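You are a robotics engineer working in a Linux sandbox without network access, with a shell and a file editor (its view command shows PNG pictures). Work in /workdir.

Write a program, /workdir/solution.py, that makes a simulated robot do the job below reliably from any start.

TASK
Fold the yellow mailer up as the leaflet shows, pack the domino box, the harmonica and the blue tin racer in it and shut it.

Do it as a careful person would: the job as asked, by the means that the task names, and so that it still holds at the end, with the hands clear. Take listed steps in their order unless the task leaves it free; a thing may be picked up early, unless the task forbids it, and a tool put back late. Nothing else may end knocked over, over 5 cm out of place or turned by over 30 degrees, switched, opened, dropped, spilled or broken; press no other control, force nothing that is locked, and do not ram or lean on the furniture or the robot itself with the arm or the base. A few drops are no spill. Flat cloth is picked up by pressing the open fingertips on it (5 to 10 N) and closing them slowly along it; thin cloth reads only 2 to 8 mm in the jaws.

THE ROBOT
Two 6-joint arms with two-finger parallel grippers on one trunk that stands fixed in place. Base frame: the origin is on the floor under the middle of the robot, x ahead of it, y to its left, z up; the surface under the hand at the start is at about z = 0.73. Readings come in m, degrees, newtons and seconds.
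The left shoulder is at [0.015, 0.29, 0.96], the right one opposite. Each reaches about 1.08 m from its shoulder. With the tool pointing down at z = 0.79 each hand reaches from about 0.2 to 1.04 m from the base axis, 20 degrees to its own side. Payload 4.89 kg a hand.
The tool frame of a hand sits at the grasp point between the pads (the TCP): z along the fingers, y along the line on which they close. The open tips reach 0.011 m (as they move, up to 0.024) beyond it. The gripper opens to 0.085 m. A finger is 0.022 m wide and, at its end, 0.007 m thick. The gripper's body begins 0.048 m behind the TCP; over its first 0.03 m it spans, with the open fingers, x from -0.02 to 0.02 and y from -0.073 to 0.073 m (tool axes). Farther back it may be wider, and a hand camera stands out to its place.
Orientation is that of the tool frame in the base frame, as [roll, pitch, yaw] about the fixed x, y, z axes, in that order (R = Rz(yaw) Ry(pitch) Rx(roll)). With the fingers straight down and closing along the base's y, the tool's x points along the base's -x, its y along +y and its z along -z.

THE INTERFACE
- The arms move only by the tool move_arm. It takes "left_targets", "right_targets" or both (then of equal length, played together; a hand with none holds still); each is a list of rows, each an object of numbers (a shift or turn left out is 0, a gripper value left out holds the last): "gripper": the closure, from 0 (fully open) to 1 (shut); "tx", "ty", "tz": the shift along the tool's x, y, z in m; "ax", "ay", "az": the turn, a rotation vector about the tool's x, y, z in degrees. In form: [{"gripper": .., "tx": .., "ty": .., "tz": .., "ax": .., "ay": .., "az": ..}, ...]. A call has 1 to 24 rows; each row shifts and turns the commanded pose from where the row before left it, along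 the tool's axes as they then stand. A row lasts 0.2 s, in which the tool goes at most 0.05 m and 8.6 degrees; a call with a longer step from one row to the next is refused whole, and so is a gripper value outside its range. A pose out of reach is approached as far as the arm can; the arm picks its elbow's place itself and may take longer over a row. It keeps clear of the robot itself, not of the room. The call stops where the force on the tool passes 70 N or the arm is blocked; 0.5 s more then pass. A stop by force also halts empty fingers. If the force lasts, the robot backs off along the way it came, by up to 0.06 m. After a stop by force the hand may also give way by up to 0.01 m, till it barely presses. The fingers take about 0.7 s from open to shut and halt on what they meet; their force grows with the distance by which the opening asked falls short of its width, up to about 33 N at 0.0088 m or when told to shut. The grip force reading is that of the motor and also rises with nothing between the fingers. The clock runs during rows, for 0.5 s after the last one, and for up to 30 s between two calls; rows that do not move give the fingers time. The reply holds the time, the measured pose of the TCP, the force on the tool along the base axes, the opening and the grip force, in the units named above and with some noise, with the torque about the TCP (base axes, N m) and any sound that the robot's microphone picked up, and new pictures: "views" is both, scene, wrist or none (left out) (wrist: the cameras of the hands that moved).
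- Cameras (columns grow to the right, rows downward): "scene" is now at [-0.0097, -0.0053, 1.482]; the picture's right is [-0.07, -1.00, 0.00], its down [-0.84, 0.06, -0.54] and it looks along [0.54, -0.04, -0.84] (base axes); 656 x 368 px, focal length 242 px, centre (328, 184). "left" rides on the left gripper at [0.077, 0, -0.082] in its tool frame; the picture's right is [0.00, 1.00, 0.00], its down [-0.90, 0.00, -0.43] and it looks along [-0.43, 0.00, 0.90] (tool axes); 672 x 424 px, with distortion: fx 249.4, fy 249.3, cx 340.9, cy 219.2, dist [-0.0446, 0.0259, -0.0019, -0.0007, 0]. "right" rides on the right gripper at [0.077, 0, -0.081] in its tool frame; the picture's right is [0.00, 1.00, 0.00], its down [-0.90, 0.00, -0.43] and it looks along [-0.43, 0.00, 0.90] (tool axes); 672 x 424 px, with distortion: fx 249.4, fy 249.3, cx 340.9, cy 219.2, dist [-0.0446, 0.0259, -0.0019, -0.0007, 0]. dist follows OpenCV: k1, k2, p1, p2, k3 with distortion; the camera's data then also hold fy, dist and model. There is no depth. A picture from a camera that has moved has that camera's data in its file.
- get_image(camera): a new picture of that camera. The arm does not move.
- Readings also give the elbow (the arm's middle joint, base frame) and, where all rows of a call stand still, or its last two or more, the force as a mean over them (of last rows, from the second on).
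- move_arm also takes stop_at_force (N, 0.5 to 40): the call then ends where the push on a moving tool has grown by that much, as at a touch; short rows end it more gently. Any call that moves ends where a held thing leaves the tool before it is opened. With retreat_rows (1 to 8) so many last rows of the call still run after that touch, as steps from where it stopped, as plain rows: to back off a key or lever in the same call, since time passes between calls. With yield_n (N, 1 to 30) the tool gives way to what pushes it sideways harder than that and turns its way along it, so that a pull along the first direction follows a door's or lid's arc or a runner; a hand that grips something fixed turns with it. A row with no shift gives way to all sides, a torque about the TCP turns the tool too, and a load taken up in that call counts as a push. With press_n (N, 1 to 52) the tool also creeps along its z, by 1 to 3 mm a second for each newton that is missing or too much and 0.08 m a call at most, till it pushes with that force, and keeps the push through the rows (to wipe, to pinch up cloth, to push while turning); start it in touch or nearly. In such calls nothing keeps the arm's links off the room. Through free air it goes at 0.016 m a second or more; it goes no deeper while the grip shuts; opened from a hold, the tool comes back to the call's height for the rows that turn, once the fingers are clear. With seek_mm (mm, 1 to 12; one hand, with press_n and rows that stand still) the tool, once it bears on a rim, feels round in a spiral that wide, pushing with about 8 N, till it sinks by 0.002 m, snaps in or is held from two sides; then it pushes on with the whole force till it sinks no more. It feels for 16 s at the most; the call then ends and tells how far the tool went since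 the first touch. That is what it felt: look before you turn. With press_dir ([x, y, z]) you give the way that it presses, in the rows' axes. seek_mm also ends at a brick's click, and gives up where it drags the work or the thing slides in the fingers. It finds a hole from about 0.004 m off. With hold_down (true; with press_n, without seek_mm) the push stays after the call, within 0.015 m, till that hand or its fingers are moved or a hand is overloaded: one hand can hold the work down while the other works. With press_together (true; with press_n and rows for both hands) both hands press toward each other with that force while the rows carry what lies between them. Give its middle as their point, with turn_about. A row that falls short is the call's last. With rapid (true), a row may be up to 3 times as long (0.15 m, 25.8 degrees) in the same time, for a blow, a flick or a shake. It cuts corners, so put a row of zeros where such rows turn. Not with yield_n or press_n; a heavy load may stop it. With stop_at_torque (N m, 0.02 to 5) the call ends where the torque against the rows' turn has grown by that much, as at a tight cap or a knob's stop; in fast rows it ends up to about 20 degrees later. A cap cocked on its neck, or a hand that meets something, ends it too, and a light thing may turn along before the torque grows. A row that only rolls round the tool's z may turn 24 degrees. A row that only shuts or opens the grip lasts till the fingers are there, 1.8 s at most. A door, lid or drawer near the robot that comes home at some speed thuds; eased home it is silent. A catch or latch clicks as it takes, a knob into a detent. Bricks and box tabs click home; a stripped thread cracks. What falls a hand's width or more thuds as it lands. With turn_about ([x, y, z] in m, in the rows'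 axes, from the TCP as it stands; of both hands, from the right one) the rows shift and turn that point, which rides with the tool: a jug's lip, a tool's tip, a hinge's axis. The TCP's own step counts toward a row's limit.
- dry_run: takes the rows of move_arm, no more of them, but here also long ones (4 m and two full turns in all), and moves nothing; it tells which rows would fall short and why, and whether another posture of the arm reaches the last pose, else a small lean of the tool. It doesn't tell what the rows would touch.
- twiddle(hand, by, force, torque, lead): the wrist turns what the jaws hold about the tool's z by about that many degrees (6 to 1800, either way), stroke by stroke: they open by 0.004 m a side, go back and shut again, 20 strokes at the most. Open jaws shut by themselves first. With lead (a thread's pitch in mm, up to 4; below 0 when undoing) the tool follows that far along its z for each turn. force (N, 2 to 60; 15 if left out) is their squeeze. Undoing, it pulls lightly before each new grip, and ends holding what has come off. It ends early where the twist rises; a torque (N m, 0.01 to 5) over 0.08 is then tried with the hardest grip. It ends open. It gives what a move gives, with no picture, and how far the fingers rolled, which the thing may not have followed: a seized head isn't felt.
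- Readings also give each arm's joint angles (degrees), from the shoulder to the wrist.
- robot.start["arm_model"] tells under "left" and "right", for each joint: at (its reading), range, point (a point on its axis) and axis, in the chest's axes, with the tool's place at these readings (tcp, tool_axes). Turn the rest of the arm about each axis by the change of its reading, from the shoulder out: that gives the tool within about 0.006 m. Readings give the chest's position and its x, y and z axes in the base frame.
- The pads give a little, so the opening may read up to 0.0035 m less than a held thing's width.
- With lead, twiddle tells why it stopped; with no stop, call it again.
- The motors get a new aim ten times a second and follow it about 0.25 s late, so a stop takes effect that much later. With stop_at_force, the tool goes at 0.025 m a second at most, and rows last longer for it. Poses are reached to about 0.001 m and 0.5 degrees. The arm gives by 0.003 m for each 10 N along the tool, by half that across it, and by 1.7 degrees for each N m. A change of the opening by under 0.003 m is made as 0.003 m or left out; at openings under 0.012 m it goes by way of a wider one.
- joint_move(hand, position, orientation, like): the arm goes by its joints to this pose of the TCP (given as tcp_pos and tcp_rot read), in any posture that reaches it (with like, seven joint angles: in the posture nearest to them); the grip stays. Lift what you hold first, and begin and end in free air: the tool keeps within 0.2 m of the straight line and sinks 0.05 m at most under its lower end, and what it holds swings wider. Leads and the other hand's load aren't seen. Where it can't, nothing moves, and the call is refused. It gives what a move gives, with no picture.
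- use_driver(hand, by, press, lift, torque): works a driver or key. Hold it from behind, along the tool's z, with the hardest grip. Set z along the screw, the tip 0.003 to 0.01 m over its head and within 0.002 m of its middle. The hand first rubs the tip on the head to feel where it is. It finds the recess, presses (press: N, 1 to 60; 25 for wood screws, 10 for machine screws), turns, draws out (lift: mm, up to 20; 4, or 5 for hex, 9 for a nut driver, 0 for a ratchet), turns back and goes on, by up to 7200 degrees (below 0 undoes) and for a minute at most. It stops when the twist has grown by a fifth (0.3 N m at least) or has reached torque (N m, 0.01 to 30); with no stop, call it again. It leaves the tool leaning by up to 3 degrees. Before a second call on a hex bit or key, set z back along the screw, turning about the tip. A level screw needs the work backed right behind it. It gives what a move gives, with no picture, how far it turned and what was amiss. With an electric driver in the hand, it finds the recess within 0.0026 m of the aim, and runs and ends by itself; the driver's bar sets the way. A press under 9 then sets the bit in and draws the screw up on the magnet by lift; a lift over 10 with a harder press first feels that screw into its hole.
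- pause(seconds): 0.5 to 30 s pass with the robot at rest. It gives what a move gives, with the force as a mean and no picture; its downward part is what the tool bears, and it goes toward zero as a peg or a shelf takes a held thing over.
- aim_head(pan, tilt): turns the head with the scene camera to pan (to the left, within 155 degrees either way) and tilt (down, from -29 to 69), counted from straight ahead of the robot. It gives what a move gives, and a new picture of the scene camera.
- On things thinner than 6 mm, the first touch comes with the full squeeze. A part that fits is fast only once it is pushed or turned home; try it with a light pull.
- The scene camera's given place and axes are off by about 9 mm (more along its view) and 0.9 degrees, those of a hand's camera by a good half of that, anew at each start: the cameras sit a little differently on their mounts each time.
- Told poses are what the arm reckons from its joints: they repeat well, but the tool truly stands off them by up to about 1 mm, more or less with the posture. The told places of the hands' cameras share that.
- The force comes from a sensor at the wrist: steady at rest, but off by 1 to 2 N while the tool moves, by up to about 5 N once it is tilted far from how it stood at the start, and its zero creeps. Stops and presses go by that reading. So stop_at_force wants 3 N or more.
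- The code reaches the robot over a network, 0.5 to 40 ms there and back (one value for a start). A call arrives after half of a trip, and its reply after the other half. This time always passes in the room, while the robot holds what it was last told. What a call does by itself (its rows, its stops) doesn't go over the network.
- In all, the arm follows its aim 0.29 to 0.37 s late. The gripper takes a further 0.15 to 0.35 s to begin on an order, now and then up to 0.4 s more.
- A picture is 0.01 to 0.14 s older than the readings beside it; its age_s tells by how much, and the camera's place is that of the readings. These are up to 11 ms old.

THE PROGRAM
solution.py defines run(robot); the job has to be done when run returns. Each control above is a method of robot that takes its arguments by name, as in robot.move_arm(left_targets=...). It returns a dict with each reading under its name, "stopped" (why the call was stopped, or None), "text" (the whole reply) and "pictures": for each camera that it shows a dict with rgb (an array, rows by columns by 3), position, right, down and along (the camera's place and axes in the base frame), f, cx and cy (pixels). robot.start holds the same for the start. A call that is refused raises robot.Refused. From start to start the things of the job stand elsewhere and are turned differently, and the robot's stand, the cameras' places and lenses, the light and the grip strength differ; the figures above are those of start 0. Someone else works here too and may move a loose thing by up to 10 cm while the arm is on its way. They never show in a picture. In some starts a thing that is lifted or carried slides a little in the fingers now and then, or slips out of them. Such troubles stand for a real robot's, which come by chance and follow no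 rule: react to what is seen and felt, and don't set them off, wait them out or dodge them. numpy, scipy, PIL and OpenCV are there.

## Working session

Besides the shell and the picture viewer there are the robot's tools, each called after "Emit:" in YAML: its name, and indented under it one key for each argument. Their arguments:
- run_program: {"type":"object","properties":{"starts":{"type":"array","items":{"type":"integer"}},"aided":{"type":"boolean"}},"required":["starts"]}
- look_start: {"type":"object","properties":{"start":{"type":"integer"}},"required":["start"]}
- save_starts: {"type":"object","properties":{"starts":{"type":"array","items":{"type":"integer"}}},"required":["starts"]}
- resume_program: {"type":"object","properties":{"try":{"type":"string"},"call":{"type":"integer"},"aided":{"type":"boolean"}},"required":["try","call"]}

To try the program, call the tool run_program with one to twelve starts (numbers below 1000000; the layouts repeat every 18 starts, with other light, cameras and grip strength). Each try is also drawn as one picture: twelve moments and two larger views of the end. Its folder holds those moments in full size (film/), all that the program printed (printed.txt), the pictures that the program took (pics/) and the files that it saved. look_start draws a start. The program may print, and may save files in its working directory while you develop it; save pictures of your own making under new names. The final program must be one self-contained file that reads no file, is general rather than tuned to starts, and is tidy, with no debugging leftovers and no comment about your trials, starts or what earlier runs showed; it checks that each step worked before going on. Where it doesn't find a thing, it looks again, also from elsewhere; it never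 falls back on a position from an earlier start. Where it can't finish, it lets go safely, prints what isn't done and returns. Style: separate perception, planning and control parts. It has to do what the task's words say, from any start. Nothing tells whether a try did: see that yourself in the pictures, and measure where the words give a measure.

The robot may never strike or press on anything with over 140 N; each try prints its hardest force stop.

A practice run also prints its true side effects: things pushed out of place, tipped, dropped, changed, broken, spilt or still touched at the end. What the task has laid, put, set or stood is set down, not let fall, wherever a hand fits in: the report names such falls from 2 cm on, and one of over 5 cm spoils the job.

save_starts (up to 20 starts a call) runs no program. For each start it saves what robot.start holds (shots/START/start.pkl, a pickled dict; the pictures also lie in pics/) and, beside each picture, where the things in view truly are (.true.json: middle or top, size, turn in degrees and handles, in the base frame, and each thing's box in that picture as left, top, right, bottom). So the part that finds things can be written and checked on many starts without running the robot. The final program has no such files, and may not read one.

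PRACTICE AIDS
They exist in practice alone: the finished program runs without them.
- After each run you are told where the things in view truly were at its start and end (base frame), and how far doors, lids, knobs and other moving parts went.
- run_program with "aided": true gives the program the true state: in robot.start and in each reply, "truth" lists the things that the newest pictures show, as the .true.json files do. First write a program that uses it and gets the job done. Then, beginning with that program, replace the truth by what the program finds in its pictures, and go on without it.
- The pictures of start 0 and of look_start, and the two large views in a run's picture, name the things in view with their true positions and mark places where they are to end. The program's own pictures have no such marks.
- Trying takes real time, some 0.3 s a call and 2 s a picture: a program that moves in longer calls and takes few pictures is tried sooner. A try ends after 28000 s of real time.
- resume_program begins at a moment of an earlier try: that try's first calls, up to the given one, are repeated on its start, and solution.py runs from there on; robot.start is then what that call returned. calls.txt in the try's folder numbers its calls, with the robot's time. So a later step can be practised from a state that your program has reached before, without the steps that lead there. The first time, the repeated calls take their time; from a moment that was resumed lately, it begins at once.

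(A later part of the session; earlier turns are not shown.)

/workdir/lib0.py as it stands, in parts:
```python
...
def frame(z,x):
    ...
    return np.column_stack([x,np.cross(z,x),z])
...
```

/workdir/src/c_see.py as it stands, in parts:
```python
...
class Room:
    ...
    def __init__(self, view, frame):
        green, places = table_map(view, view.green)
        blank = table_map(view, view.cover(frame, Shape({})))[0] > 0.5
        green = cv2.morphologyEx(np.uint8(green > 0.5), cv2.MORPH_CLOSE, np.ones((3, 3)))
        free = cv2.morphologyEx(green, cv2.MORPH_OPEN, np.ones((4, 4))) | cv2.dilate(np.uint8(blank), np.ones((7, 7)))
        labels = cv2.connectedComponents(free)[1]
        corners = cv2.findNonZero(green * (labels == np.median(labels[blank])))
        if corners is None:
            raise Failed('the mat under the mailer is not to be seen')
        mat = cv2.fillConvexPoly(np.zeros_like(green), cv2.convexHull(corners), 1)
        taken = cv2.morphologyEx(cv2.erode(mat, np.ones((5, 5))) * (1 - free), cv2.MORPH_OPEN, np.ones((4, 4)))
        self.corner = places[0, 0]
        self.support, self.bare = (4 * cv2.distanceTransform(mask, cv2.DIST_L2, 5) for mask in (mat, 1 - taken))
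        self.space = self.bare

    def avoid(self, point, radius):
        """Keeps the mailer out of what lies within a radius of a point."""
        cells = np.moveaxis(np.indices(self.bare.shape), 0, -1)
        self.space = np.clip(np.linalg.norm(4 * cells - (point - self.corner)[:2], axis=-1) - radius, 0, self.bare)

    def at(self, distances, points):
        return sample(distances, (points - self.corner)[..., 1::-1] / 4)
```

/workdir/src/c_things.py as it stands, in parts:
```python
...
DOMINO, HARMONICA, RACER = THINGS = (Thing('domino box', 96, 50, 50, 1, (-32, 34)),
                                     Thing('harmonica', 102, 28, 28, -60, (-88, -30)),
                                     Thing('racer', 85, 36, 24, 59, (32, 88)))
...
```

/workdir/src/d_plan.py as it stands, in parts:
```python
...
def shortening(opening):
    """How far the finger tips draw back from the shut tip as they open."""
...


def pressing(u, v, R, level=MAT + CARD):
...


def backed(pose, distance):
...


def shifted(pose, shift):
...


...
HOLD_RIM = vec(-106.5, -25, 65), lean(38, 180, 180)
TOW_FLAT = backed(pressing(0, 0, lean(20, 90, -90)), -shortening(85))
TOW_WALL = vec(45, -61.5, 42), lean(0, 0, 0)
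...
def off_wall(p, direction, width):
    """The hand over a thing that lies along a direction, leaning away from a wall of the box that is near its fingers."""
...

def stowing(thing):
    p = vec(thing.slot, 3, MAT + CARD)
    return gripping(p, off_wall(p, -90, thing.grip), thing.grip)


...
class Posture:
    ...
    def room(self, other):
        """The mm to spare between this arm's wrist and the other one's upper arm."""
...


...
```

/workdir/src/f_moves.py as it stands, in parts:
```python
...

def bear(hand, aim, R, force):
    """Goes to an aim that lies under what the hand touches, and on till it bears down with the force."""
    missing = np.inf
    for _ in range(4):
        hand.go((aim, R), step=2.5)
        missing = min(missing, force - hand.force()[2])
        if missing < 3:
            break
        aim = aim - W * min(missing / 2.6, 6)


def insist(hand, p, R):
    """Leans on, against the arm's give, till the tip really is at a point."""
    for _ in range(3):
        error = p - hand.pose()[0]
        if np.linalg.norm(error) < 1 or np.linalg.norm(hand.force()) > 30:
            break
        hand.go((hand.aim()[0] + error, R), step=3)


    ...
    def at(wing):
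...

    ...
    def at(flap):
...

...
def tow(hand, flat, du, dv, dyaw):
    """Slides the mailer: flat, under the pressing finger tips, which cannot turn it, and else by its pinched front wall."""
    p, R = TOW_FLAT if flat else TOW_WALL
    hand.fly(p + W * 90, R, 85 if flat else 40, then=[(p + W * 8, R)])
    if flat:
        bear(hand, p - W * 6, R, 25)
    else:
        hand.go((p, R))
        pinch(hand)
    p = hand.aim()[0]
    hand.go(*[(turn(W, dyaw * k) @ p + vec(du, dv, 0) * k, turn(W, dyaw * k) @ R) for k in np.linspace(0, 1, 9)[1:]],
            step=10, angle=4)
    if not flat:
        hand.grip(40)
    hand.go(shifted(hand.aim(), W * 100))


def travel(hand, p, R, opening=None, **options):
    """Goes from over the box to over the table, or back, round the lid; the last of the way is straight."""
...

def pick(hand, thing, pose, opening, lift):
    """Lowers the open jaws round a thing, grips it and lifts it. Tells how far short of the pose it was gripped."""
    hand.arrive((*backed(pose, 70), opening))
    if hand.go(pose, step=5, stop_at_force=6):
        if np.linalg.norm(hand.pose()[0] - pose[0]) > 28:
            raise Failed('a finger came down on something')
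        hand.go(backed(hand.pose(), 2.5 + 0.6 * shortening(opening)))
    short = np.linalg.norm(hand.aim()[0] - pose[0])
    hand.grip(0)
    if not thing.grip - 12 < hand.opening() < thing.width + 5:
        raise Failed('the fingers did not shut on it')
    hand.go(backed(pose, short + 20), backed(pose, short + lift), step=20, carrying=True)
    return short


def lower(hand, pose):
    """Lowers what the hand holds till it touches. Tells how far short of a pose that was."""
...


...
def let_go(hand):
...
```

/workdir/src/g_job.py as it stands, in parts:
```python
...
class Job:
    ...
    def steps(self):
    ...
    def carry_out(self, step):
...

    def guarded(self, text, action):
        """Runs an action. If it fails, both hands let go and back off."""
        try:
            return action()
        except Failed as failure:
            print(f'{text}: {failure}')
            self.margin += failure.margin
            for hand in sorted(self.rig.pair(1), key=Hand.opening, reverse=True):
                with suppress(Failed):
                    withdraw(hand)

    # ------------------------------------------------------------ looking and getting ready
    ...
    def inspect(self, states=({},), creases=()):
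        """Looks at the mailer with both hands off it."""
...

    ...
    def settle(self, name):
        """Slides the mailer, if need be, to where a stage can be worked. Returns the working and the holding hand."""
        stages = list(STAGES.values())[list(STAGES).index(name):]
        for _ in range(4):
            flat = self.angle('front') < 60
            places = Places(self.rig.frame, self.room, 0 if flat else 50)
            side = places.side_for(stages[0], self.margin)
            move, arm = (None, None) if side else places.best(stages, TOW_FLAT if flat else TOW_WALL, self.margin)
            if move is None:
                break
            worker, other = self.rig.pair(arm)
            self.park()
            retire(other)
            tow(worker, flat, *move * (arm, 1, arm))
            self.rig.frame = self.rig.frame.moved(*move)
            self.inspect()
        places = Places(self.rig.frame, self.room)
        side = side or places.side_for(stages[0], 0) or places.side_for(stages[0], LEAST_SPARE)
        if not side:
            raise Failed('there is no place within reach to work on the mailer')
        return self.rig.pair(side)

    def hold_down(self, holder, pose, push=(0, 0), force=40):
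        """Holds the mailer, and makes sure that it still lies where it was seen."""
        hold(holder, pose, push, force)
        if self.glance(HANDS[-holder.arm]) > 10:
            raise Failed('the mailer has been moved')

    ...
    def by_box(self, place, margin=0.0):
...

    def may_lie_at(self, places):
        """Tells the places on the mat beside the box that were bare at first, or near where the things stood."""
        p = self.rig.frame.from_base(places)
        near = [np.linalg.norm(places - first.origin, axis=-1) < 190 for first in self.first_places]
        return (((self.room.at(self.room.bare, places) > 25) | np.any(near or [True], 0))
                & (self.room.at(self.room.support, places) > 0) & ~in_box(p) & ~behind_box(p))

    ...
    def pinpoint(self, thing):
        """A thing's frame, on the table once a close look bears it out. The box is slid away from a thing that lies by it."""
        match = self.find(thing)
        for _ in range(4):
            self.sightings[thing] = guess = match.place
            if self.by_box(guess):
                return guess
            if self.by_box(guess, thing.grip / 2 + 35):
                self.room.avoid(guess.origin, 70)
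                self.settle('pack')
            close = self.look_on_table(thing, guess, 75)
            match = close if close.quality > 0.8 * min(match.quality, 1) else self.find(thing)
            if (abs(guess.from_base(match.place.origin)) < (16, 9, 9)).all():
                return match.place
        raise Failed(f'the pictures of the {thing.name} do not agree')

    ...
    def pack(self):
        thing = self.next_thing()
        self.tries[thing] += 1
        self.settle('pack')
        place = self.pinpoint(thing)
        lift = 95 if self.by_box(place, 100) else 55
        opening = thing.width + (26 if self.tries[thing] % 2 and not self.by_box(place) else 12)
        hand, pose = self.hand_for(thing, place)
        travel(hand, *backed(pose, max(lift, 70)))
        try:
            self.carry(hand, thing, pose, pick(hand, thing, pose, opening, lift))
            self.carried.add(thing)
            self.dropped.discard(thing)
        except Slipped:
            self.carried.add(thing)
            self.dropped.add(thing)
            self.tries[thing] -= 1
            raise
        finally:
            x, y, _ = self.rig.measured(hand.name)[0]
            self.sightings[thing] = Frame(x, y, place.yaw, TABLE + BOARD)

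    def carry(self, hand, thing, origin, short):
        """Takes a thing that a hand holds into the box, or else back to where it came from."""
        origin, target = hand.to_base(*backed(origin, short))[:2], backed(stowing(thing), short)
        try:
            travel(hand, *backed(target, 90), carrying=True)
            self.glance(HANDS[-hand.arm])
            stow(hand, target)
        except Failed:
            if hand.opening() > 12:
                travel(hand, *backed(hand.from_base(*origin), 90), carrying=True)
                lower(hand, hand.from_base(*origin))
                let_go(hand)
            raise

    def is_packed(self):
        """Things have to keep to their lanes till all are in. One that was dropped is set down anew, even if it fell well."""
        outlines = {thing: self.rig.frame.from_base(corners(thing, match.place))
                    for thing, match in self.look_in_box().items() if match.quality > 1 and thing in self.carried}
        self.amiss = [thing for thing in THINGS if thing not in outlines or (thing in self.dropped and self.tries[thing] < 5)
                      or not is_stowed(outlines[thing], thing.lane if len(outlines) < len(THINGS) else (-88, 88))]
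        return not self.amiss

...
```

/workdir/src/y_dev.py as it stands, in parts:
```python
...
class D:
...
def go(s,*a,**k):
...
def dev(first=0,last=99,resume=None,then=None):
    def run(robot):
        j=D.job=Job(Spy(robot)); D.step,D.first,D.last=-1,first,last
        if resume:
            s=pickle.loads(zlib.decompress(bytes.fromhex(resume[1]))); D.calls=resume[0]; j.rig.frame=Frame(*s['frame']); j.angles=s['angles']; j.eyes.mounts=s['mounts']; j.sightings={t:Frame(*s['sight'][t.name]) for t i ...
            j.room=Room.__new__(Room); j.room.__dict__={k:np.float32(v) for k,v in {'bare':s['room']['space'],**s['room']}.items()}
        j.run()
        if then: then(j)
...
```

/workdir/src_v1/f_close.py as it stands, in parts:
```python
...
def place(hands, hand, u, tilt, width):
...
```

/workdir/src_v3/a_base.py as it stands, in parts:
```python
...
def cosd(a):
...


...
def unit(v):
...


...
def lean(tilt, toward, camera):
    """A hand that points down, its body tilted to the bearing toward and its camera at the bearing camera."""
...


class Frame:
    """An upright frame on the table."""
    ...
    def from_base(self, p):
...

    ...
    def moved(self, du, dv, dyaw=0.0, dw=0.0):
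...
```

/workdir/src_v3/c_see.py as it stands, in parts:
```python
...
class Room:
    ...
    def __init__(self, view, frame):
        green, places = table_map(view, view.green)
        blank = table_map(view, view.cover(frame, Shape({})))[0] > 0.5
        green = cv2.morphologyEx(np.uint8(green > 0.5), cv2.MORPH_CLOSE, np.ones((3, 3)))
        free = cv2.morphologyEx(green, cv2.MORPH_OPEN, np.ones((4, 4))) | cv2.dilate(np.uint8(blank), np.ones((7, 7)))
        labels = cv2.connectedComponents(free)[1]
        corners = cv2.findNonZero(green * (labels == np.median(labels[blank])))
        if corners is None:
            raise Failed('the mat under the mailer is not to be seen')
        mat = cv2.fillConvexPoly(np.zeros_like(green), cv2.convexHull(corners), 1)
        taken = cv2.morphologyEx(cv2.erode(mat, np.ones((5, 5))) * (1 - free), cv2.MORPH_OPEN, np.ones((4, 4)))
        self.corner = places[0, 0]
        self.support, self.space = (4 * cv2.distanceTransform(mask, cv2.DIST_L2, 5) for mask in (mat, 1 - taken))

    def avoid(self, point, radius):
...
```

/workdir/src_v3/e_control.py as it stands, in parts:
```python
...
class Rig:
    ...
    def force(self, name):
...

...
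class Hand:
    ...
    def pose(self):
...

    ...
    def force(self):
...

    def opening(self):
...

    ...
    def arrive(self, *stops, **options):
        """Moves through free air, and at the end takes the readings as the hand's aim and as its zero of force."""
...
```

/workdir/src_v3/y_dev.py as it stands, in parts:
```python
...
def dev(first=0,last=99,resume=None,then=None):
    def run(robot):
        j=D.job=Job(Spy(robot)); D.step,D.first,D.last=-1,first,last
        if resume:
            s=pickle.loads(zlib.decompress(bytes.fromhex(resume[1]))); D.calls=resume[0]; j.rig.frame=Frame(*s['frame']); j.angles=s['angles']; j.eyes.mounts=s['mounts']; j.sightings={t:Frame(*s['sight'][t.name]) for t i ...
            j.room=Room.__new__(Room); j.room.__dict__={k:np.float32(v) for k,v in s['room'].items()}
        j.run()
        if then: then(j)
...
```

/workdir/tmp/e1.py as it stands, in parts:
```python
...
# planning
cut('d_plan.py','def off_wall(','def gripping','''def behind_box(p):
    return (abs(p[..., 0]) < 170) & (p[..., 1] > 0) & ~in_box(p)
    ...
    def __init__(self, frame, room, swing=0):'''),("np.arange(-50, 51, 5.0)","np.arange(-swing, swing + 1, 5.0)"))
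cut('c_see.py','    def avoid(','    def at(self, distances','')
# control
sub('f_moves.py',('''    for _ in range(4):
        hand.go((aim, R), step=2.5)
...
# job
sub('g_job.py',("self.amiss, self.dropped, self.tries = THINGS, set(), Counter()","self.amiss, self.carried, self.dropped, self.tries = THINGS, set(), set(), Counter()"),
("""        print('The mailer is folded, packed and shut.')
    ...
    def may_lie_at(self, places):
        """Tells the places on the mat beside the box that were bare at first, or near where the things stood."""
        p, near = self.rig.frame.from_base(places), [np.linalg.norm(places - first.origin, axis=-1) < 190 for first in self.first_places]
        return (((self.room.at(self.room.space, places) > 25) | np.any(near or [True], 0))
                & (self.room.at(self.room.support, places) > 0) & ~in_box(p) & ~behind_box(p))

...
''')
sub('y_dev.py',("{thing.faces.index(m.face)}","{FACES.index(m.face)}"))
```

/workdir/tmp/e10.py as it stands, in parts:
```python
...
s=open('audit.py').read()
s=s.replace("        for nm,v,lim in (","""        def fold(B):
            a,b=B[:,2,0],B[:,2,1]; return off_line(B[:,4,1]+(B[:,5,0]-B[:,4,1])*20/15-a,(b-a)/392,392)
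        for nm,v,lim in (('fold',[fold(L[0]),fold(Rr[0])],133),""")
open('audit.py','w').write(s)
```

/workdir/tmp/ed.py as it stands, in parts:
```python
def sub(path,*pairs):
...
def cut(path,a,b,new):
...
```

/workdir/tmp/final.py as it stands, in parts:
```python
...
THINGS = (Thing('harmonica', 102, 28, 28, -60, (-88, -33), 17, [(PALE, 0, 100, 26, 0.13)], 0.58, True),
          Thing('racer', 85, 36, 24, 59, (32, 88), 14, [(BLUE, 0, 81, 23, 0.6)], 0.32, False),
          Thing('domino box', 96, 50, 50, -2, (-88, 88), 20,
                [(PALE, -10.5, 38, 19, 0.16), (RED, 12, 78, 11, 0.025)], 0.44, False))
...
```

```bash
cd /workdir; c(){ sed -E 's/ +/ /g; s/the force on the tool//; s/\[ /[/g' | cut -c1-${1:-135}; }; grep -B4 -A2 "passed its" runs/066_start123/log.txt | c 150; cd tmp; python3 - <<'P'
from ed import *
sub('c_see.py',("""        self.support, self.bare = (4 * cv2.distanceTransform(mask, cv2.DIST_L2, 5) for mask in (mat, 1 - taken))
        self.space = self.bare
""","""        self.support, self.space = (4 * cv2.distanceTransform(mask, cv2.DIST_L2, 5) for mask in (mat, 1 - taken))
"""))
cut('c_see.py','    def avoid(','    def at(self, distances','')
sub('y_dev.py',("{'bare':s['room']['space'],**s['room']}.items()","s['room'].items()"))
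sub('d_plan.py',("TOW_FLAT = backed(pressing(0, 0, lean(20, 90, -90)), -shortening(85))","TOW_FLAT = pressing(0, 30, lean(20, 90, -90))"),
("""def stowing(thing):""","""def is_cramped(p, direction, width):
    \"\"\"Whether a wall makes the hand lean so far that the upper finger would miss a thing.\"\"\"
    return -off_wall(p, direction, width)[2, 2] < cosd(21)


def stowing(thing):"""))
cut('f_moves.py','def bear(','def insist','''def bear(hand, aim, R, force):
    """Goes to an aim that lies under what the hand touches, and on till it bears down with the force or there is a click."""
    clicks = hand.rig.clicks
    for _ in range(4):
        hand.go((aim, R), step=2.5)
        missing = force - hand.force()[2]
        if missing < 3 or hand.rig.clicks > clicks:
            break
        aim = aim - W * min(missing / 3, 6)


''')
sub('f_moves.py',("flat, under the pressing finger tips, which cannot turn it,","flat, under the pressing tip, which cannot turn it,"),
("R, 85 if flat else 40, then","R, 0 if flat else 40, then"),("bear(hand, p - W * 6, R, 25)","bear(hand, p - W * 5, R, 20)"),
("def pick(hand, thing","""def nudge(hand, pose):
    \"\"\"Presses the shut tip on a thing and drags it a little, the way that the hand leans.\"\"\"
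    hand.arrive((*backed(pose, 70), 0))
    if hand.go(pose, step=5, stop_at_force=4):
        pressed = shifted(hand.aim(), -W * 2.5)
        hand.go(pressed, shifted(pressed, unit(pose[1][:, 2] * (-1, -1, 0)) * 24), step=4)
    hand.go(shifted(hand.aim(), W * 8), backed(hand.aim(), 90))


def pick(hand, thing"""))
sub('g_job.py',("self.room.at(self.room.bare, places) > 25","self.room.at(self.room.space, places) > 25"),
(" The box is slid away from a thing that lies by it.",""),
("""            if self.by_box(guess, thing.grip / 2 + 35):
                self.room.avoid(guess.origin, 70)
                self.settle('pack')
""",""),
("""            tow(worker, flat, *move * (arm, 1, arm))
            self.rig.frame = self.rig.frame.moved(*move)
            self.inspect()
""","""            self.guarded('sliding the mailer', partial(self.slide, worker, flat, move))
            self.inspect()
"""),
("""    def hold_down(self""","""    def slide(self, hand, flat, move):
        tow(hand, flat, *move * (hand.arm, 1, hand.arm))
        self.rig.frame = self.rig.frame.moved(*move)

    def hold_down(self"""),
("""        except Failed:
            if hand.opening() > 12:
                travel(hand, *backed(hand.from_base(*origin), 90), carrying=True)
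                lower(hand, hand.from_base(*origin))
                let_go(hand)
            raise
""","""        except Failed as failure:
            if not isinstance(failure, Slipped):
                travel(hand, *backed(hand.from_base(*origin), 90), carrying=True)
                lower(hand, hand.from_base(*origin))
                let_go(hand)
            raise
"""),
("""        travel(hand, *backed(pose, max(lift, 70)))
""","""        travel(hand, *backed(pose, max(lift, 70)))
        if is_cramped(self.rig.frame.from_base(place.origin), place.yaw - self.rig.frame.yaw, thing.grip):
            self.sightings[thing] = place
            return nudge(hand, pose)
"""))
P
cd ..; ls runs/066_start119/state*; ./res.sh 066_start119 $(ls runs/066_start119/state* | tail -1 | grep -oE '[0-9]{3}.pkl' | cut -c1-3) 99 99 <<'P'
def f(j):
    j.carried=set(THINGS); j.dropped={RACER}; j.amiss=[RACER]; j.sightings={}; j.rig.frame=Frame(429,53,-92); D.step=7; D.first=8
    j.carry_out(j.steps()[8]._replace(attempts=4))
P
```

```text
#172 hold 369 r [-23.7 -7. 6.1] e [-0.6 4. 19.1] 0.8 F [-9. -3. 38.] w0.0/16 
#173 hold 370 r [-23.7 -7. 6.1] e [0. 4.9 19.7] 1.1 F [-7. -0. 39.] w0.0/15 
=- #175 hold_down at 409,279,-83 moved 1.1 err [-0.9 -0.1] -0.1 bare 0 cpu 0.1 
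#176 pry 374 l [256.6 0.3 4.8] e [0.3 0.3 0.9] 0.2 F [-0. 0. 0.] w0.0/19 
 >> move_arm stopped in row 5 (left hand):  passed its limit at 70 N (the readings are from after the stop)
#178 pry 377 l [256.7 0.3 -0.2] e [-0.3 -0.3 0. ] 0.1 F [0. 0. 2.] w0.0/19 
#179 pry 379 l [250.4 -0.2 0. ] e [3.6 -0.2 0. ] 0.7 F [10. -2. 0.] w0.0/16 
runs/066_start119/state000.pkl
runs/066_start119/state015.pkl
runs/066_start119/state043.pkl
runs/066_start119/state077.pkl
runs/066_start119/state098.pkl
runs/066_start119/state130.pkl
runs/066_start119/state151.pkl
runs/066_start119/state199.pkl
runs/066_start119/state251.pkl
```

Emit:
resume_program:
  try: "066_start119"
  call: 399
  aided: true

```text
start 119: the program ran to its end; ended at 815 s after 72 calls; force stops 0; side effects: racer was dropped, not set down; blue tin racer was let fall 7 cm into its place; picture: runs/067_start119/film.png
truly, at the start (base frame, m): yellow mailer middle [0.428, 0.097, 0.731], turned -99.0 degrees; domino box middle [0.529, -0.254, 0.748], turned -107.0 degrees; yellow mailer inside top [0.432, 0.096, 0.733], turned -99.0 degrees; harmonica middle [0.689, -0.312, 0.748], turned -106.0 degrees; blue tin racer middle [0.614, -0.285, 0.748], turned -116.0 degrees; yellow mailer left lid wing middle [0.631, 0.183, 0.731], turned to 0.0 degrees (shut 90.0, open 0.0); yellow mailer lid middle [0.613, 0.068, 0.731], turned to -0.0 degrees (shut 90.0, open 0.0); yellow mailer left back ear middle [0.54, 0.208, 0.731], turned to 0.0 degrees (shut 90.0, open 0.0); yellow mailer back wall middle [0.522, 0.082, 0.731], turned to -0.0 degrees (shut 90.0, open 0.0); yellow mailer tuck flap middle [0.7, 0.055, 0.731], turned to -0.0 degrees (shut 90.0, open 0.0); posting board middle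 [0.595, -0.278, 0.734], turned -110.0 degrees; yellow mailer right lid wing middle [0.596, -0.047, 0.731], turned to 0.0 degrees (shut 90.0, open 0.0); yellow mailer left outer wall middle [0.449, 0.231, 0.731], turned to 0.0 degrees (shut 90.0, open 0.0); yellow mailer left wall top middle [0.455, 0.267, 0.731], turned to 0.0 degrees (shut 90.0, open 0.0); yellow mailer right back ear middle [0.501, -0.043, 0.731], turned to 0.0 degrees (shut 90.0, open 0.0); yellow mailer left inner wall middle [0.46, 0.301, 0.731], turned to 0.0 degrees (shut 90.0, open 0.0)
truly, at the end (base frame, m): yellow mailer middle [0.433, 0.119, 0.731], turned -93.0 degrees; domino box middle [0.438, 0.131, 0.743], turned -175.0 degrees; yellow mailer inside top [0.437, 0.119, 0.733], turned -93.0 degrees; harmonica middle [0.435, 0.178, 0.743], turned 177.0 degrees; blue tin racer middle [0.43, 0.045, 0.743], turned 179.0 degrees; yellow mailer lid middle [0.537, 0.114, 0.84], turned to -43.3 degrees (shut 90.0, open 0.0); yellow mailer tuck flap middle [0.597, 0.111, 0.905], turned to 4.6 degrees (shut 90.0, open 0.0); yellow mailer back wall middle [0.495, 0.116, 0.764], turned to 89.2 degrees (shut 90.0, open 0.0); yellow mailer left lid wing middle [0.544, 0.23, 0.84], turned to 0.4 degrees (shut 90.0, open 0.0); yellow mailer right lid wing middle [0.533, -0.002, 0.84], turned to -1.2 degrees (shut 90.0, open 0.0); yellow mailer left wall top middle [0.438, 0.219, 0.796], turned to 91.0 degrees (shut 90.0, open 0.0); yellow mailer right wall top middle [0.429, 0.019, 0.796], turned to 91.0 degrees (shut 90.0, open 0.0); yellow mailer left back ear middle [0.473, 0.217, 0.763], turned to 89.5 degrees (shut 90.0, open 0.0); yellow mailer right back ear middle [0.463, 0.017, 0.763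], turned to 89.5 degrees (shut 90.0, open 0.0); yellow mailer left inner wall middle [0.438, 0.215, 0.764], turned to 88.4 degrees (shut 90.0, open 0.0); yellow mailer right inner wall middle [0.429, 0.023, 0.764], turned to 88.4 degrees (shut 90.0, open 0.0)
truly, parts that move: yellow mailer left lid wing turns from 90 (shut) to 0 (open) degrees: 0 at the start, 0 to 0.5 on the way, 0.4 at the end; yellow mailer lid turns from 90 (shut) to 0 (open) degrees: -0 at the start, -82.7 to 6.4 on the way, -43.3 at the end; yellow mailer left back ear turns from 90 (shut) to 0 (open) degrees: 0 at the start, -72.2 to 153 on the way, 89.5 at the end; yellow mailer back wall turns from 90 (shut) to 0 (open) degrees: -0 at the start, -0.1 to 159.2 on the way, 89.2 at the end; yellow mailer tuck flap turns from 90 (shut) to 0 (open) degrees: -0 at the start, -31.5 to 90.3 on the way, 4.6 at the end; yellow mailer right lid wing turns from 90 (shut) to 0 (open) degrees: 0 at the start, -3.7 to 0.5 on the way, -1.2 at the end; yellow mailer left outer wall turns from 90 (shut) to 0 (open) degrees: 0 at the start, -0.1 to 90.4 on the way, 89.6 at the end; yellow mailer left wall top turns from 90 (shut) to 0 (open) degrees: 0 at the start, -3.7 to 92.4 on the way, 91 at the end
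The mailer is folded, packed and shut.
packing: the right hand fell short
```

```bash
cd /workdir; c(){ sed -E 's/ +/ /g; s/the force on the tool//; s/\[ /[/g' | cut -c1-${1:-135}; }; grep -E "^(FAILED|== #|=- .*see|#[0-9]+ (pick|nudge|travel))" runs/067_start119/log.txt | head -24 | c 140
```

```text
#253 travel 728 r [0.3 45. 149.5] e [0.3 0. -0.5] 0.0 F [0. 0. 1.] w60.0/0 out+=90 ear+-=90
=- #256 see r90 d0 q1.5 (-11,2,-81) e1,2 | h4 q1.3 (-54,-3,-89) e1,6 | r1 q2.4 (73,1,-89) e-1,2 t172
#257 travel 732 r [31.1 0.8 98.7] e [0.7 -0. -0. ] 0.4 F [1. 1. 2.] w60.0/0 front=89
#258 nudge 733 r [41.6 1. 76. ] e [0.7 0.1 -0.1] 0.3 F [1. 0. 2.] w0.0/16 
#259 nudge 736 r [66.6 1.9 20.8] e [0. 0. 0.] 0.0 F [-1. 0. 1.] w0.0/16 stopped in row 14 (right hand):  changed by as mu 
#260 nudge 738 r [42.7 1.7 18.2] e [0.1 0. -0.1] 0.1 F [0. 1. 0.] w0.0/16 out-=90
#262 nudge 741 r [11.2 0.2 88.4] e [0. 0. 0.] 0.0 F [-1. 1. -0.] w0.0/16 
FAILED #262 packing the right hand fell short
#268 travel 747 r [-0.1 45.5 150.5] e [-0.1 0.5 0.5] 0.4 F [-1. 0. -2.] w60.0/0 
=- #271 see r90 d0 q1.5 (-12,3,-81) e-1,1 | h4 q1.4 (-56,-6,-89) e3,4 | r1 q2.4 (72,1,89) e-1,1 t172
#272 travel 750 r [-0.5 45.3 150.6] e [-0.5 0.3 0.6] 0.4 F [-1. 0. -2.] w60.0/0 
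=- #275 see r90 d0 q1.5 (-12,3,-81) e-1,1 | h4 q1.4 (-56,-6,-89) e3,4 | r1 q2.4 (72,1,89) e-1,1 t172
#276 travel 752 r [28.9 2.8 98.8] e [-0.5 0.5 0.1] 0.4 F [-0. 0. 0.] w60.0/0 
#277 nudge 754 r [39.3 2.4 76. ] e [-0.6 0.4 -0. ] 0.3 F [-1. 0. 0.] w0.0/15 
#278 nudge 758 r [65. 1.5 21.4] e [0. 0. 0.] 0.0 F [0. 0. -0.] w0.0/16 stopped in row 15 (right hand):  changed by as mu 
#279 nudge 760 r [41.1 2.5 19.1] e [0. 0.4 0.2] 0.1 F [0. 0. -0.] w0.0/16 
#280 nudge 761 r [3.2 2.9 101. ] e [0.3 -0.3 0.7] 0.1 F [0. -0. -1.] w0.0/16 ear--=90
#281 travel 763 r [0.8 45.1 150.4] e [0.8 0.1 0.4] 0.2 F [0. -0. -2.] w60.0/0 
=- #284 see r90 d0 q1.5 (-12,3,-81) e-1,1 | h4 q1.4 (-57,-6,-89) e3,3 | r1 q2.4 (72,0,89) e-1,-0 t172
#285 travel 765 r [0.2 45.5 150.9] e [0.2 0.5 0.9] 0.2 F [-0. -0. -2.] w60.0/0 
=- #288 see r90 d0 q1.5 (-12,3,-81) e-1,1 | h4 q1.4 (-57,-6,-89) e3,3 | r1 q2.4 (72,0,89) e-1,-1 t172
#289 travel 769 r [225.1 -9.8 150. ] e [0.1 0.2 0. ] 0.5 F [-0. 1. -2.] w62.8/0 
#290 travel 771 r [367. 112. 184.3] e [0.2 1. 0.4] 0.2 F [0. -0. -2.] w62.8/0 
=- #292 see r161 
```

```bash
cd /workdir/tmp; python3 - <<'P'
from ed import *
cut('f_moves.py','def nudge(','def pick(','''def nudge(hand, p, R):
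    """Presses the shut tip on a thing that lies at a point and drags it a little, the way that the hand leans."""
    away = unit(R[:, 2] * (-1, -1, 0))
    top = p + W * 22 - away * 7, R
    hand.arrive((*backed(top, 70), 0))
    if hand.go(backed(top, -10), step=5, stop_at_force=4):
        bear(hand, hand.aim()[0] - W * 3, R, 10)
        hand.go(shifted(hand.aim(), away * 24), step=4)
    hand.go(shifted(hand.aim(), W * 10), backed(hand.aim(), 85), step=20)


''')
sub('g_job.py',("""        if is_cramped(self.rig.frame.from_base(place.origin), place.yaw - self.rig.frame.yaw, thing.grip):
            self.sightings[thing] = place
            return nudge(hand, pose)
""","""        p = self.rig.frame.from_base(place.origin)
        if is_cramped(p, place.yaw - self.rig.frame.yaw, thing.grip):
            return nudge(hand, p, pose[1])
"""))
P
cd ..; cat > tmp/f119.py <<'P'
def f(j):
    j.carried=set(THINGS); j.dropped={RACER}; j.amiss=[RACER]; j.sightings={}; j.rig.frame=Frame(429,53,-92); D.step=7; D.first=8
    j.carry_out(j.steps()[8]._replace(attempts=3))
P
./res.sh 066_start119 251 99 99 < tmp/f119.py
```

```text
(no output)
```

Emit:
resume_program:
  try: "066_start119"
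  call: 399
  aided: true

```text
start 119: the program ran to its end; ended at 804 s after 62 calls; force stops 0; side effects: racer was dropped, not set down; blue tin racer was let fall 7 cm into its place; picture: runs/068_start119/film.png
truly, at the start (base frame, m): yellow mailer middle [0.428, 0.097, 0.731], turned -99.0 degrees; domino box middle [0.529, -0.254, 0.748], turned -107.0 degrees; yellow mailer inside top [0.432, 0.096, 0.733], turned -99.0 degrees; harmonica middle [0.689, -0.312, 0.748], turned -106.0 degrees; blue tin racer middle [0.614, -0.285, 0.748], turned -116.0 degrees; yellow mailer left lid wing middle [0.631, 0.183, 0.731], turned to 0.0 degrees (shut 90.0, open 0.0); yellow mailer lid middle [0.613, 0.068, 0.731], turned to -0.0 degrees (shut 90.0, open 0.0); yellow mailer left back ear middle [0.54, 0.208, 0.731], turned to 0.0 degrees (shut 90.0, open 0.0); yellow mailer back wall middle [0.522, 0.082, 0.731], turned to -0.0 degrees (shut 90.0, open 0.0); yellow mailer tuck flap middle [0.7, 0.055, 0.731], turned to -0.0 degrees (shut 90.0, open 0.0); posting board middle [0.595, -0.278, 0.734], turned -110.0 degrees; yellow mailer right lid wing middle [0.596, -0.047, 0.731], turned to 0.0 degrees (shut 90.0, open 0.0); yellow mailer left outer wall middle [0.449, 0.231, 0.731], turned to 0.0 degrees (shut 90.0, open 0.0); yellow mailer left wall top middle [0.455, 0.267, 0.731], turned to 0.0 degrees (shut 90.0, open 0.0); yellow mailer right back ear middle [0.501, -0.043, 0.731], turned to 0.0 degrees (shut 90.0, open 0.0); yellow mailer left inner wall middle [0.46, 0.301, 0.731], turned to 0.0 degrees (shut 90.0, open 0.0)
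truly, at the end (base frame, m): yellow mailer middle [0.433, 0.119, 0.731], turned -93.0 degrees; domino box middle [0.438, 0.131, 0.743], turned -175.0 degrees; yellow mailer inside top [0.437, 0.119, 0.733], turned -93.0 degrees; harmonica middle [0.435, 0.178, 0.743], turned 177.0 degrees; blue tin racer middle [0.431, 0.07, 0.743], turned 178.0 degrees; yellow mailer lid middle [0.537, 0.114, 0.84], turned to -43.3 degrees (shut 90.0, open 0.0); yellow mailer tuck flap middle [0.597, 0.111, 0.905], turned to 4.6 degrees (shut 90.0, open 0.0); yellow mailer back wall middle [0.495, 0.116, 0.764], turned to 89.2 degrees (shut 90.0, open 0.0); yellow mailer right lid wing middle [0.533, -0.002, 0.84], turned to -1.2 degrees (shut 90.0, open 0.0); yellow mailer left lid wing middle [0.544, 0.23, 0.84], turned to 0.4 degrees (shut 90.0, open 0.0); yellow mailer right wall top middle [0.429, 0.019, 0.796], turned to 91.0 degrees (shut 90.0, open 0.0); yellow mailer left wall top middle [0.438, 0.219, 0.796], turned to 91.0 degrees (shut 90.0, open 0.0); yellow mailer right back ear middle [0.463, 0.017, 0.763], turned to 89.5 degrees (shut 90.0, open 0.0); yellow mailer right inner wall middle [0.429, 0.023, 0.764], turned to 88.4 degrees (shut 90.0, open 0.0); yellow mailer left inner wall middle [0.438, 0.215, 0.764], turned to 88.4 degrees (shut 90.0, open 0.0); yellow mailer front wall middle [0.372, 0.122, 0.764], turned to 89.4 degrees (shut 90.0, open 0.0)
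truly, parts that move: yellow mailer left lid wing turns from 90 (shut) to 0 (open) degrees: 0 at the start, 0 to 0.4 on the way, 0.4 at the end; yellow mailer lid turns from 90 (shut) to 0 (open) degrees: -0 at the start, -43.3 to -0 on the way, -43.3 at the end; yellow mailer left back ear turns from 90 (shut) to 0 (open) degrees: 0 at the start, 0 to 89.5 on the way, 89.5 at the end; yellow mailer back wall turns from 90 (shut) to 0 (open) degrees: -0 at the start, -0 to 89.2 on the way, 89.2 at the end; yellow mailer tuck flap turns from 90 (shut) to 0 (open) degrees: -0 at the start, -0 to 4.6 on the way, 4.6 at the end; yellow mailer right lid wing turns from 90 (shut) to 0 (open) degrees: 0 at the start, -1.2 to 0 on the way, -1.2 at the end; yellow mailer left outer wall turns from 90 (shut) to 0 (open) degrees: 0 at the start, 0 to 89.6 on the way, 89.6 at the end; yellow mailer left wall top turns from 90 (shut) to 0 (open) degrees: 0 at the start, 0 to 91 on the way, 91 at the end
The mailer is folded, packed and shut.
packing: the fingers did not shut on it
packing: the fingers did not shut on it
```

```bash
cd /workdir; c(){ sed -E 's/ +/ /g; s/the force on the tool//; s/\[ /[/g' | cut -c1-${1:-135}; }; grep -E "^(FAILED|=- |#[0-9]+ (pick|nudge|bear|lower))" runs/068_start119/log.txt | head -24 | c 125
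```

```text
=- #256 search at 435,118,-93 moved 66.5 err [-0.7 -1.6] -0.4 bare 0 cpu 1.3 
=- #256 see r90 d0 q1.5 (-11,2,-81) e1,2 | h4 q1.3 (-54,-3,-89) e1,6 | r1 q2.4 (72,1,-89) e-1,1 t172
#258 nudge 733 r [50.1 1.1 87.4] e [0.7 0.1 -0.3] 0.3 F [0. 0. 2.] w0.0/16 
#259 nudge 737 r [80. 1.7 21.4] e [0. 0. 0.] 0.0 F [0. 0. 0.] w0.0/16 stopped in row 16 (right hand):  changed by as mu 
#260 bear 738 r [80. 2. 20.9] e [0. 0.3 2.5] 0.2 F [1. -0. 4.] w0.0/16 tab 95.4,-0.4 
#261 bear 739 r [80.1 2. 20.7] e [0.1 0.3 4.2] 0.3 F [2. -2. 12.] w0.0/15 tab 95.4,-0.4 
#262 nudge 741 r [57.4 2.3 20.8] e [1.3 0.9 4.3] 0.1 F [5. 0. 12.] w0.0/15 
#263 nudge 742 r [20.6 0.9 94.6] e [0.5 -0.1 1.1] 0.2 F [0. 1. -0.] w0.0/16 out-=90
=- #268 is_packed at 435,119,-93 moved 0.4 err [-0.4 -1.8] -0.4 bare 0 cpu 0.1 
=- #268 see r90 d0 q1.5 (-12,3,-81) e-1,1 | h4 q1.4 (-56,-6,-89) e3,4 | r1 q2.4 (49,-1,89) e-1,0 t172
=- #272 search at 435,119,-93 moved 0.0 err [-0.4 -1.8] -0.4 bare 0 cpu 0.1 
=- #272 see r90 d0 q1.5 (-12,3,-81) e-1,1 | h4 q1.4 (-56,-6,-89) e3,4 | r1 q2.4 (49,-1,89) e-1,0 t172
#274 pick 752 r [42.2 -0.9 79.6] e [0.8 -0.3 0.7] 0.2 F [-0. -0. -0.] w48.0/0 
#275 pick 755 r [46.5 -1.1 17.8] e [0. 0. 0.] 0.0 F [0. 1. -0.] w48.0/0 stopped in row 15 (right hand):  changed by as mu 
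#276 pick 756 r [46.4 -1.3 21.9] e [0.3 -0.2 -0. ] 0.1 F [0. 0. -1.] w48.0/0 
#277 pick 758 r [46.4 -1.3 21.9] e [0.3 -0.2 -0. ] 0.1 F [-0. 0. -1.] w0.0/17 
FAILED #277 packing the fingers did not shut on it
=- #284 is_packed at 435,119,-93 moved 0.3 err [-0.2 -1.6] -0.4 bare 0 cpu 0.1 
=- #284 see r90 d0 q1.5 (-12,3,-83) e-1,0 | h4 q1.4 (-56,-6,-89) e3,3 | r1 q2.4 (49,-1,89) e-1,0 t172
=- #288 search at 435,119,-93 moved 0.0 err [-0.2 -1.6] -0.4 bare 0 cpu 0.1 
=- #288 see r90 d0 q1.5 (-12,3,-81) e-1,0 | h4 q1.4 (-56,-6,-89) e3,3 | r1 q2.4 (49,-1,89) e-1,0 t172
=- #292 see r161 
=- #295 see r161 
=- #299 see s560 
```

```bash
cd /workdir/tmp; python3 - <<'P'
from ed import *
sub('g_job.py',("opening = thing.width + (26 if self.tries[thing] % 2 and not self.by_box(place) else 12)","opening = thing.width + (12 if self.by_box(place) else 26) if self.tries[thing] % 2 else thing.grip + 12"),
("self.tries[thing] < 5","self.tries[thing] < 6"))
sub('f_moves.py',("away * 24","away * 17"))
sub('d_plan.py',("cosd(21)","cosd(19)"))
P
cd ..; echo "run=dev(0,1)" | ./mk.sh
```

```text
(no output)
```

Emit:
run_program:
  starts: [122,118,111]
  aided: true

```text
start 122: the program ran to its end; ended at 105 s after 56 calls; force stops 0; side effects: none; picture: runs/069_start122/film.png
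truly, at the start (base frame, m): yellow mailer middle [0.44, 0.213, 0.731], turned -91.0 degrees; domino box middle [0.547, -0.209, 0.748], turned -55.0 degrees; yellow mailer inside top [0.444, 0.213, 0.733], turned -91.0 degrees; harmonica middle [0.692, -0.12, 0.748], turned -54.0 degrees; blue tin racer middle [0.624, -0.162, 0.748], turned -64.0 degrees; yellow mailer left lid wing middle [0.628, 0.327, 0.731], turned to 0.0 degrees (shut 90.0, open 0.0); yellow mailer left back ear middle [0.534, 0.339, 0.731], turned to 0.0 degrees (shut 90.0, open 0.0); yellow mailer tuck flap middle [0.715, 0.21, 0.731], turned to -0.0 degrees (shut 90.0, open 0.0); mailer leaflet middle [0.902, 0.213, 0.863], turned -85.0 degrees; yellow mailer lid middle [0.626, 0.211, 0.731], turned to -0.0 degrees (shut 90.0, open 0.0); posting board middle [0.607, -0.173, 0.734], turned -58.0 degrees; yellow mailer back wall middle [0.534, 0.212, 0.731], turned to -0.0 degrees (shut 90.0, open 0.0); yellow mailer left wall top middle [0.442, 0.384, 0.731], turned to 0.0 degrees (shut 90.0, open 0.0); yellow mailer left inner wall middle [0.442, 0.42, 0.731], turned to 0.0 degrees (shut 90.0, open 0.0); yellow mailer left outer wall middle [0.441, 0.349, 0.731], turned to 0.0 degrees (shut 90.0, open 0.0); yellow mailer right lid wing middle [0.626, 0.094, 0.731], turned to 0.0 degrees (shut 90.0, open 0.0)
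truly, at the end (base frame, m): yellow mailer middle [0.447, 0.2, 0.731], turned -90.0 degrees; domino box middle [0.547, -0.209, 0.748], turned -55.0 degrees; yellow mailer inside top [0.451, 0.2, 0.733], turned -90.0 degrees; harmonica middle [0.692, -0.12, 0.748], turned -54.0 degrees; blue tin racer middle [0.624, -0.162, 0.748], turned -64.0 degrees; yellow mailer left wall top middle [0.448, 0.372, 0.732], turned to -0.0 degrees (shut 90.0, open 0.0); yellow mailer left inner wall middle [0.449, 0.407, 0.732], turned to -0.0 degrees (shut 90.0, open 0.0); yellow mailer right wall top middle [0.446, 0.028, 0.732], turned to -0.0 degrees (shut 90.0, open 0.0); yellow mailer right inner wall middle [0.445, -0.007, 0.732], turned to -0.0 degrees (shut 90.0, open 0.0); yellow mailer left outer wall middle [0.448, 0.336, 0.732], turned to 0.0 degrees (shut 90.0, open 0.0); yellow mailer right outer wall middle [0.446, 0.064, 0.732], turned to 0.1 degrees (shut 90.0, open 0.0); yellow mailer left front ear middle [0.372, 0.324, 0.763], turned to -32.3 degrees (shut 90.0, open 0.0); yellow mailer right front ear middle [0.37, 0.078, 0.763], turned to -32.3 degrees (shut 90.0, open 0.0); yellow mailer left back ear middle [0.541, 0.327, 0.732], turned to 0.0 degrees (shut 90.0, open 0.0); yellow mailer right back ear middle [0.539, 0.072, 0.732], turned to 0.1 degrees (shut 90.0, open 0.0); yellow mailer left lid wing middle [0.635, 0.315, 0.732], turned to 0.0 degrees (shut 90.0, open 0.0)
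truly, parts that move: yellow mailer left lid wing turns from 90 (shut) to 0 (open) degrees: 0 at the start, 0 to 0 on the way, 0 at the end; yellow mailer left back ear turns from 90 (shut) to 0 (open) degrees: 0 at the start, 0 to 0 on the way, 0 at the end; yellow mailer tuck flap turns from 90 (shut) to 0 (open) degrees: -0 at the start, -0 to -0 on the way, -0 at the end; yellow mailer lid turns from 90 (shut) to 0 (open) degrees: -0 at the start, -0 to -0 on the way, -0 at the end; yellow mailer back wall turns from 90 (shut) to 0 (open) degrees: -0 at the start, -0 to 0.1 on the way, 0 at the end; yellow mailer left wall top turns from 90 (shut) to 0 (open) degrees: 0 at the start, 0 to 0 on the way, -0 at the end; yellow mailer left inner wall turns from 90 (shut) to 0 (open) degrees: 0 at the start, 0 to 0 on the way, -0 at the end; yellow mailer left outer wall turns from 90 (shut) to 0 (open) degrees: 0 at the start, 0 to 0 on the way, 0 at the end
The mailer is folded, packed and shut.

start 118: the program ran to its end; ended at 156 s after 81 calls; force stops 0; side effects: none; picture: runs/069_start118/film.png
truly, at the start (base frame, m): yellow mailer middle [0.393, 0.2, 0.731], turned -102.0 degrees; domino box middle [0.54, -0.156, 0.748], turned -90.0 degrees; yellow mailer inside top [0.397, 0.199, 0.733], turned -102.0 degrees; harmonica middle [0.709, -0.164, 0.748], turned -89.0 degrees; blue tin racer middle [0.63, -0.16, 0.748], turned -99.0 degrees; posting board middle [0.61, -0.159, 0.734], turned -93.0 degrees; yellow mailer left lid wing middle [0.599, 0.276, 0.731], turned to 0.0 degrees (shut 90.0, open 0.0); yellow mailer tuck flap middle [0.662, 0.144, 0.731], turned to -0.0 degrees (shut 90.0, open 0.0); yellow mailer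 lid middle [0.575, 0.162, 0.731], turned to -0.0 degrees (shut 90.0, open 0.0); yellow mailer left back ear middle [0.509, 0.306, 0.731], turned to 0.0 degrees (shut 90.0, open 0.0); yellow mailer back wall middle [0.485, 0.181, 0.731], turned to -0.0 degrees (shut 90.0, open 0.0); mailer leaflet middle [0.928, 0.193, 0.863], turned -100.0 degrees; yellow mailer left outer wall middle [0.42, 0.333, 0.731], turned to 0.0 degrees (shut 90.0, open 0.0); yellow mailer right lid wing middle [0.553, 0.048, 0.731], turned to 0.0 degrees (shut 90.0, open 0.0); yellow mailer left wall top middle [0.427, 0.368, 0.731], turned to 0.0 degrees (shut 90.0, open 0.0); yellow mailer left inner wall middle [0.435, 0.402, 0.731], turned to 0.0 degrees (shut 90.0, open 0.0)
truly, at the end (base frame, m): yellow mailer middle [0.434, 0.165, 0.732], turned -101.0 degrees; domino box middle [0.54, -0.156, 0.748], turned -90.0 degrees; yellow mailer inside top [0.438, 0.165, 0.733], turned -101.0 degrees; harmonica middle [0.709, -0.164, 0.748], turned -89.0 degrees; blue tin racer middle [0.63, -0.16, 0.748], turned -99.0 degrees; yellow mailer right wall top middle [0.401, -0.003, 0.732], turned to -0.0 degrees (shut 90.0, open 0.0); yellow mailer right inner wall middle [0.394, -0.038, 0.732], turned to -0.0 degrees (shut 90.0, open 0.0); yellow mailer left wall top middle [0.468, 0.334, 0.732], turned to -0.0 degrees (shut 90.0, open 0.0); yellow mailer left inner wall middle [0.475, 0.368, 0.732], turned to -0.0 degrees (shut 90.0, open 0.0); yellow mailer right outer wall middle [0.408, 0.032, 0.732], turned to 0.0 degrees (shut 90.0, open 0.0); yellow mailer left outer wall middle [0.461, 0.299, 0.732], turned to 0.1 degrees (shut 90.0, open 0.0); yellow mailer right front ear middle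 [0.335, 0.06, 0.763], turned to -34.5 degrees (shut 90.0, open 0.0); yellow mailer right back ear middle [0.5, 0.022, 0.732], turned to 0.1 degrees (shut 90.0, open 0.0); yellow mailer left front ear middle [0.383, 0.301, 0.763], turned to -34.5 degrees (shut 90.0, open 0.0); yellow mailer left back ear middle [0.55, 0.272, 0.732], turned to 0.1 degrees (shut 90.0, open 0.0); yellow mailer right lid wing middle [0.595, 0.015, 0.732], turned to 0.2 degrees (shut 90.0, open 0.0)
truly, parts that move: yellow mailer left lid wing turns from 90 (shut) to 0 (open) degrees: 0 at the start, 0 to 0 on the way, 0 at the end; yellow mailer tuck flap turns from 90 (shut) to 0 (open) degrees: -0 at the start, -0 to -0 on the way, -0 at the end; yellow mailer lid turns from 90 (shut) to 0 (open) degrees: -0 at the start, -0.1 to -0 on the way, -0 at the end; yellow mailer left back ear turns from 90 (shut) to 0 (open) degrees: 0 at the start, 0 to 0.1 on the way, 0.1 at the end; yellow mailer back wall turns from 90 (shut) to 0 (open) degrees: -0 at the start, -0 to 0.1 on the way, 0 at the end; yellow mailer left outer wall turns from 90 (shut) to 0 (open) degrees: 0 at the start, 0 to 0.1 on the way, 0.1 at the end; yellow mailer right lid wing turns from 90 (shut) to 0 (open) degrees: 0 at the start, 0 to 0.2 on the way, 0.2 at the end; yellow mailer left wall top turns from 90 (shut) to 0 (open) degrees: 0 at the start, 0 to 0 on the way, -0 at the end
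The mailer is folded, packed and shut.

start 111: the program ran to its end; ended at 110 s after 56 calls; force stops 0; side effects: none; picture: runs/069_start111/film.png
truly, at the start (base frame, m): yellow mailer middle [0.439, 0.201, 0.731], turned -104.0 degrees; domino box middle [0.552, -0.22, 0.748], turned -64.0 degrees; yellow mailer inside top [0.443, 0.2, 0.733], turned -104.0 degrees; harmonica middle [0.708, -0.153, 0.748], turned -63.0 degrees; blue tin racer middle [0.634, -0.184, 0.748], turned -73.0 degrees; yellow mailer left back ear middle [0.559, 0.303, 0.731], turned to 0.0 degrees (shut 90.0, open 0.0); yellow mailer left lid wing middle [0.648, 0.27, 0.731], turned to 0.0 degrees (shut 90.0, open 0.0); yellow mailer left outer wall middle [0.471, 0.334, 0.731], turned to 0.0 degrees (shut 90.0, open 0.0); yellow mailer left wall top middle [0.48, 0.368, 0.731], turned to 0.0 degrees (shut 90.0, open 0.0); yellow mailer left inner wall middle [0.488, 0.403, 0.731], turned to 0.0 degrees (shut 90.0, open 0.0); yellow mailer back wall middle [0.531, 0.179, 0.731], turned to -0.0 degrees (shut 90.0, open 0.0); yellow mailer lid middle [0.62, 0.157, 0.731], turned to -0.0 degrees (shut 90.0, open 0.0); posting board middle [0.616, -0.192, 0.734], turned -67.0 degrees; yellow mailer tuck flap middle [0.706, 0.136, 0.731], turned to -0.0 degrees (shut 90.0, open 0.0); yellow mailer left front ear middle [0.379, 0.347, 0.731], turned to -0.0 degrees (shut 90.0, open 0.0); yellow mailer front wall middle [0.348, 0.224, 0.731], turned to 0.0 degrees (shut 90.0, open 0.0)
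truly, at the end (base frame, m): yellow mailer middle [0.44, 0.177, 0.732], turned -103.0 degrees; domino box middle [0.552, -0.22, 0.748], turned -64.0 degrees; yellow mailer inside top [0.444, 0.176, 0.733], turned -103.0 degrees; harmonica middle [0.708, -0.153, 0.748], turned -63.0 degrees; blue tin racer middle [0.634, -0.184, 0.748], turned -73.0 degrees; yellow mailer right wall top middle [0.4, 0.01, 0.732], turned to -0.0 degrees (shut 90.0, open 0.0); yellow mailer left wall top middle [0.48, 0.344, 0.732], turned to -0.0 degrees (shut 90.0, open 0.0); yellow mailer right inner wall middle [0.392, -0.024, 0.732], turned to -0.0 degrees (shut 90.0, open 0.0); yellow mailer left inner wall middle [0.488, 0.379, 0.732], turned to -0.0 degrees (shut 90.0, open 0.0); yellow mailer right outer wall middle [0.409, 0.045, 0.732], turned to 0.0 degrees (shut 90.0, open 0.0); yellow mailer left outer wall middle [0.472, 0.309, 0.732], turned to 0.1 degrees (shut 90.0, open 0.0); yellow mailer right front ear middle [0.337, 0.076, 0.763], turned to -34.5 degrees (shut 90.0, open 0.0); yellow mailer right back ear middle [0.501, 0.032, 0.732], turned to 0.0 degrees (shut 90.0, open 0.0); yellow mailer left back ear middle [0.56, 0.279, 0.732], turned to 0.1 degrees (shut 90.0, open 0.0); yellow mailer left front ear middle [0.394, 0.314, 0.763], turned to -34.5 degrees (shut 90.0, open 0.0); yellow mailer left lid wing middle [0.649, 0.247, 0.732], turned to 0.1 degrees (shut 90.0, open 0.0)
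truly, parts that move: yellow mailer left back ear turns from 90 (shut) to 0 (open) degrees: 0 at the start, 0 to 0.1 on the way, 0.1 at the end; yellow mailer left lid wing turns from 90 (shut) to 0 (open) degrees: 0 at the start, 0 to 0.1 on the way, 0.1 at the end; yellow mailer left outer wall turns from 90 (shut) to 0 (open) degrees: 0 at the start, 0 to 0.1 on the way, 0.1 at the end; yellow mailer left wall top turns from 90 (shut) to 0 (open) degrees: 0 at the start, 0 to 0 on the way, -0 at the end; yellow mailer left inner wall turns from 90 (shut) to 0 (open) degrees: 0 at the start, 0 to 0 on the way, -0 at the end; yellow mailer back wall turns from 90 (shut) to 0 (open) degrees: -0 at the start, -0 to 0.1 on the way, 0 at the end; yellow mailer lid turns from 90 (shut) to 0 (open) degrees: -0 at the start, -0 to -0 on the way, -0 at the end; yellow mailer tuck flap turns from 90 (shut) to 0 (open) degrees: -0 at the start, -0 to -0 on the way, -0 at the end
The mailer is folded, packed and shut.
```

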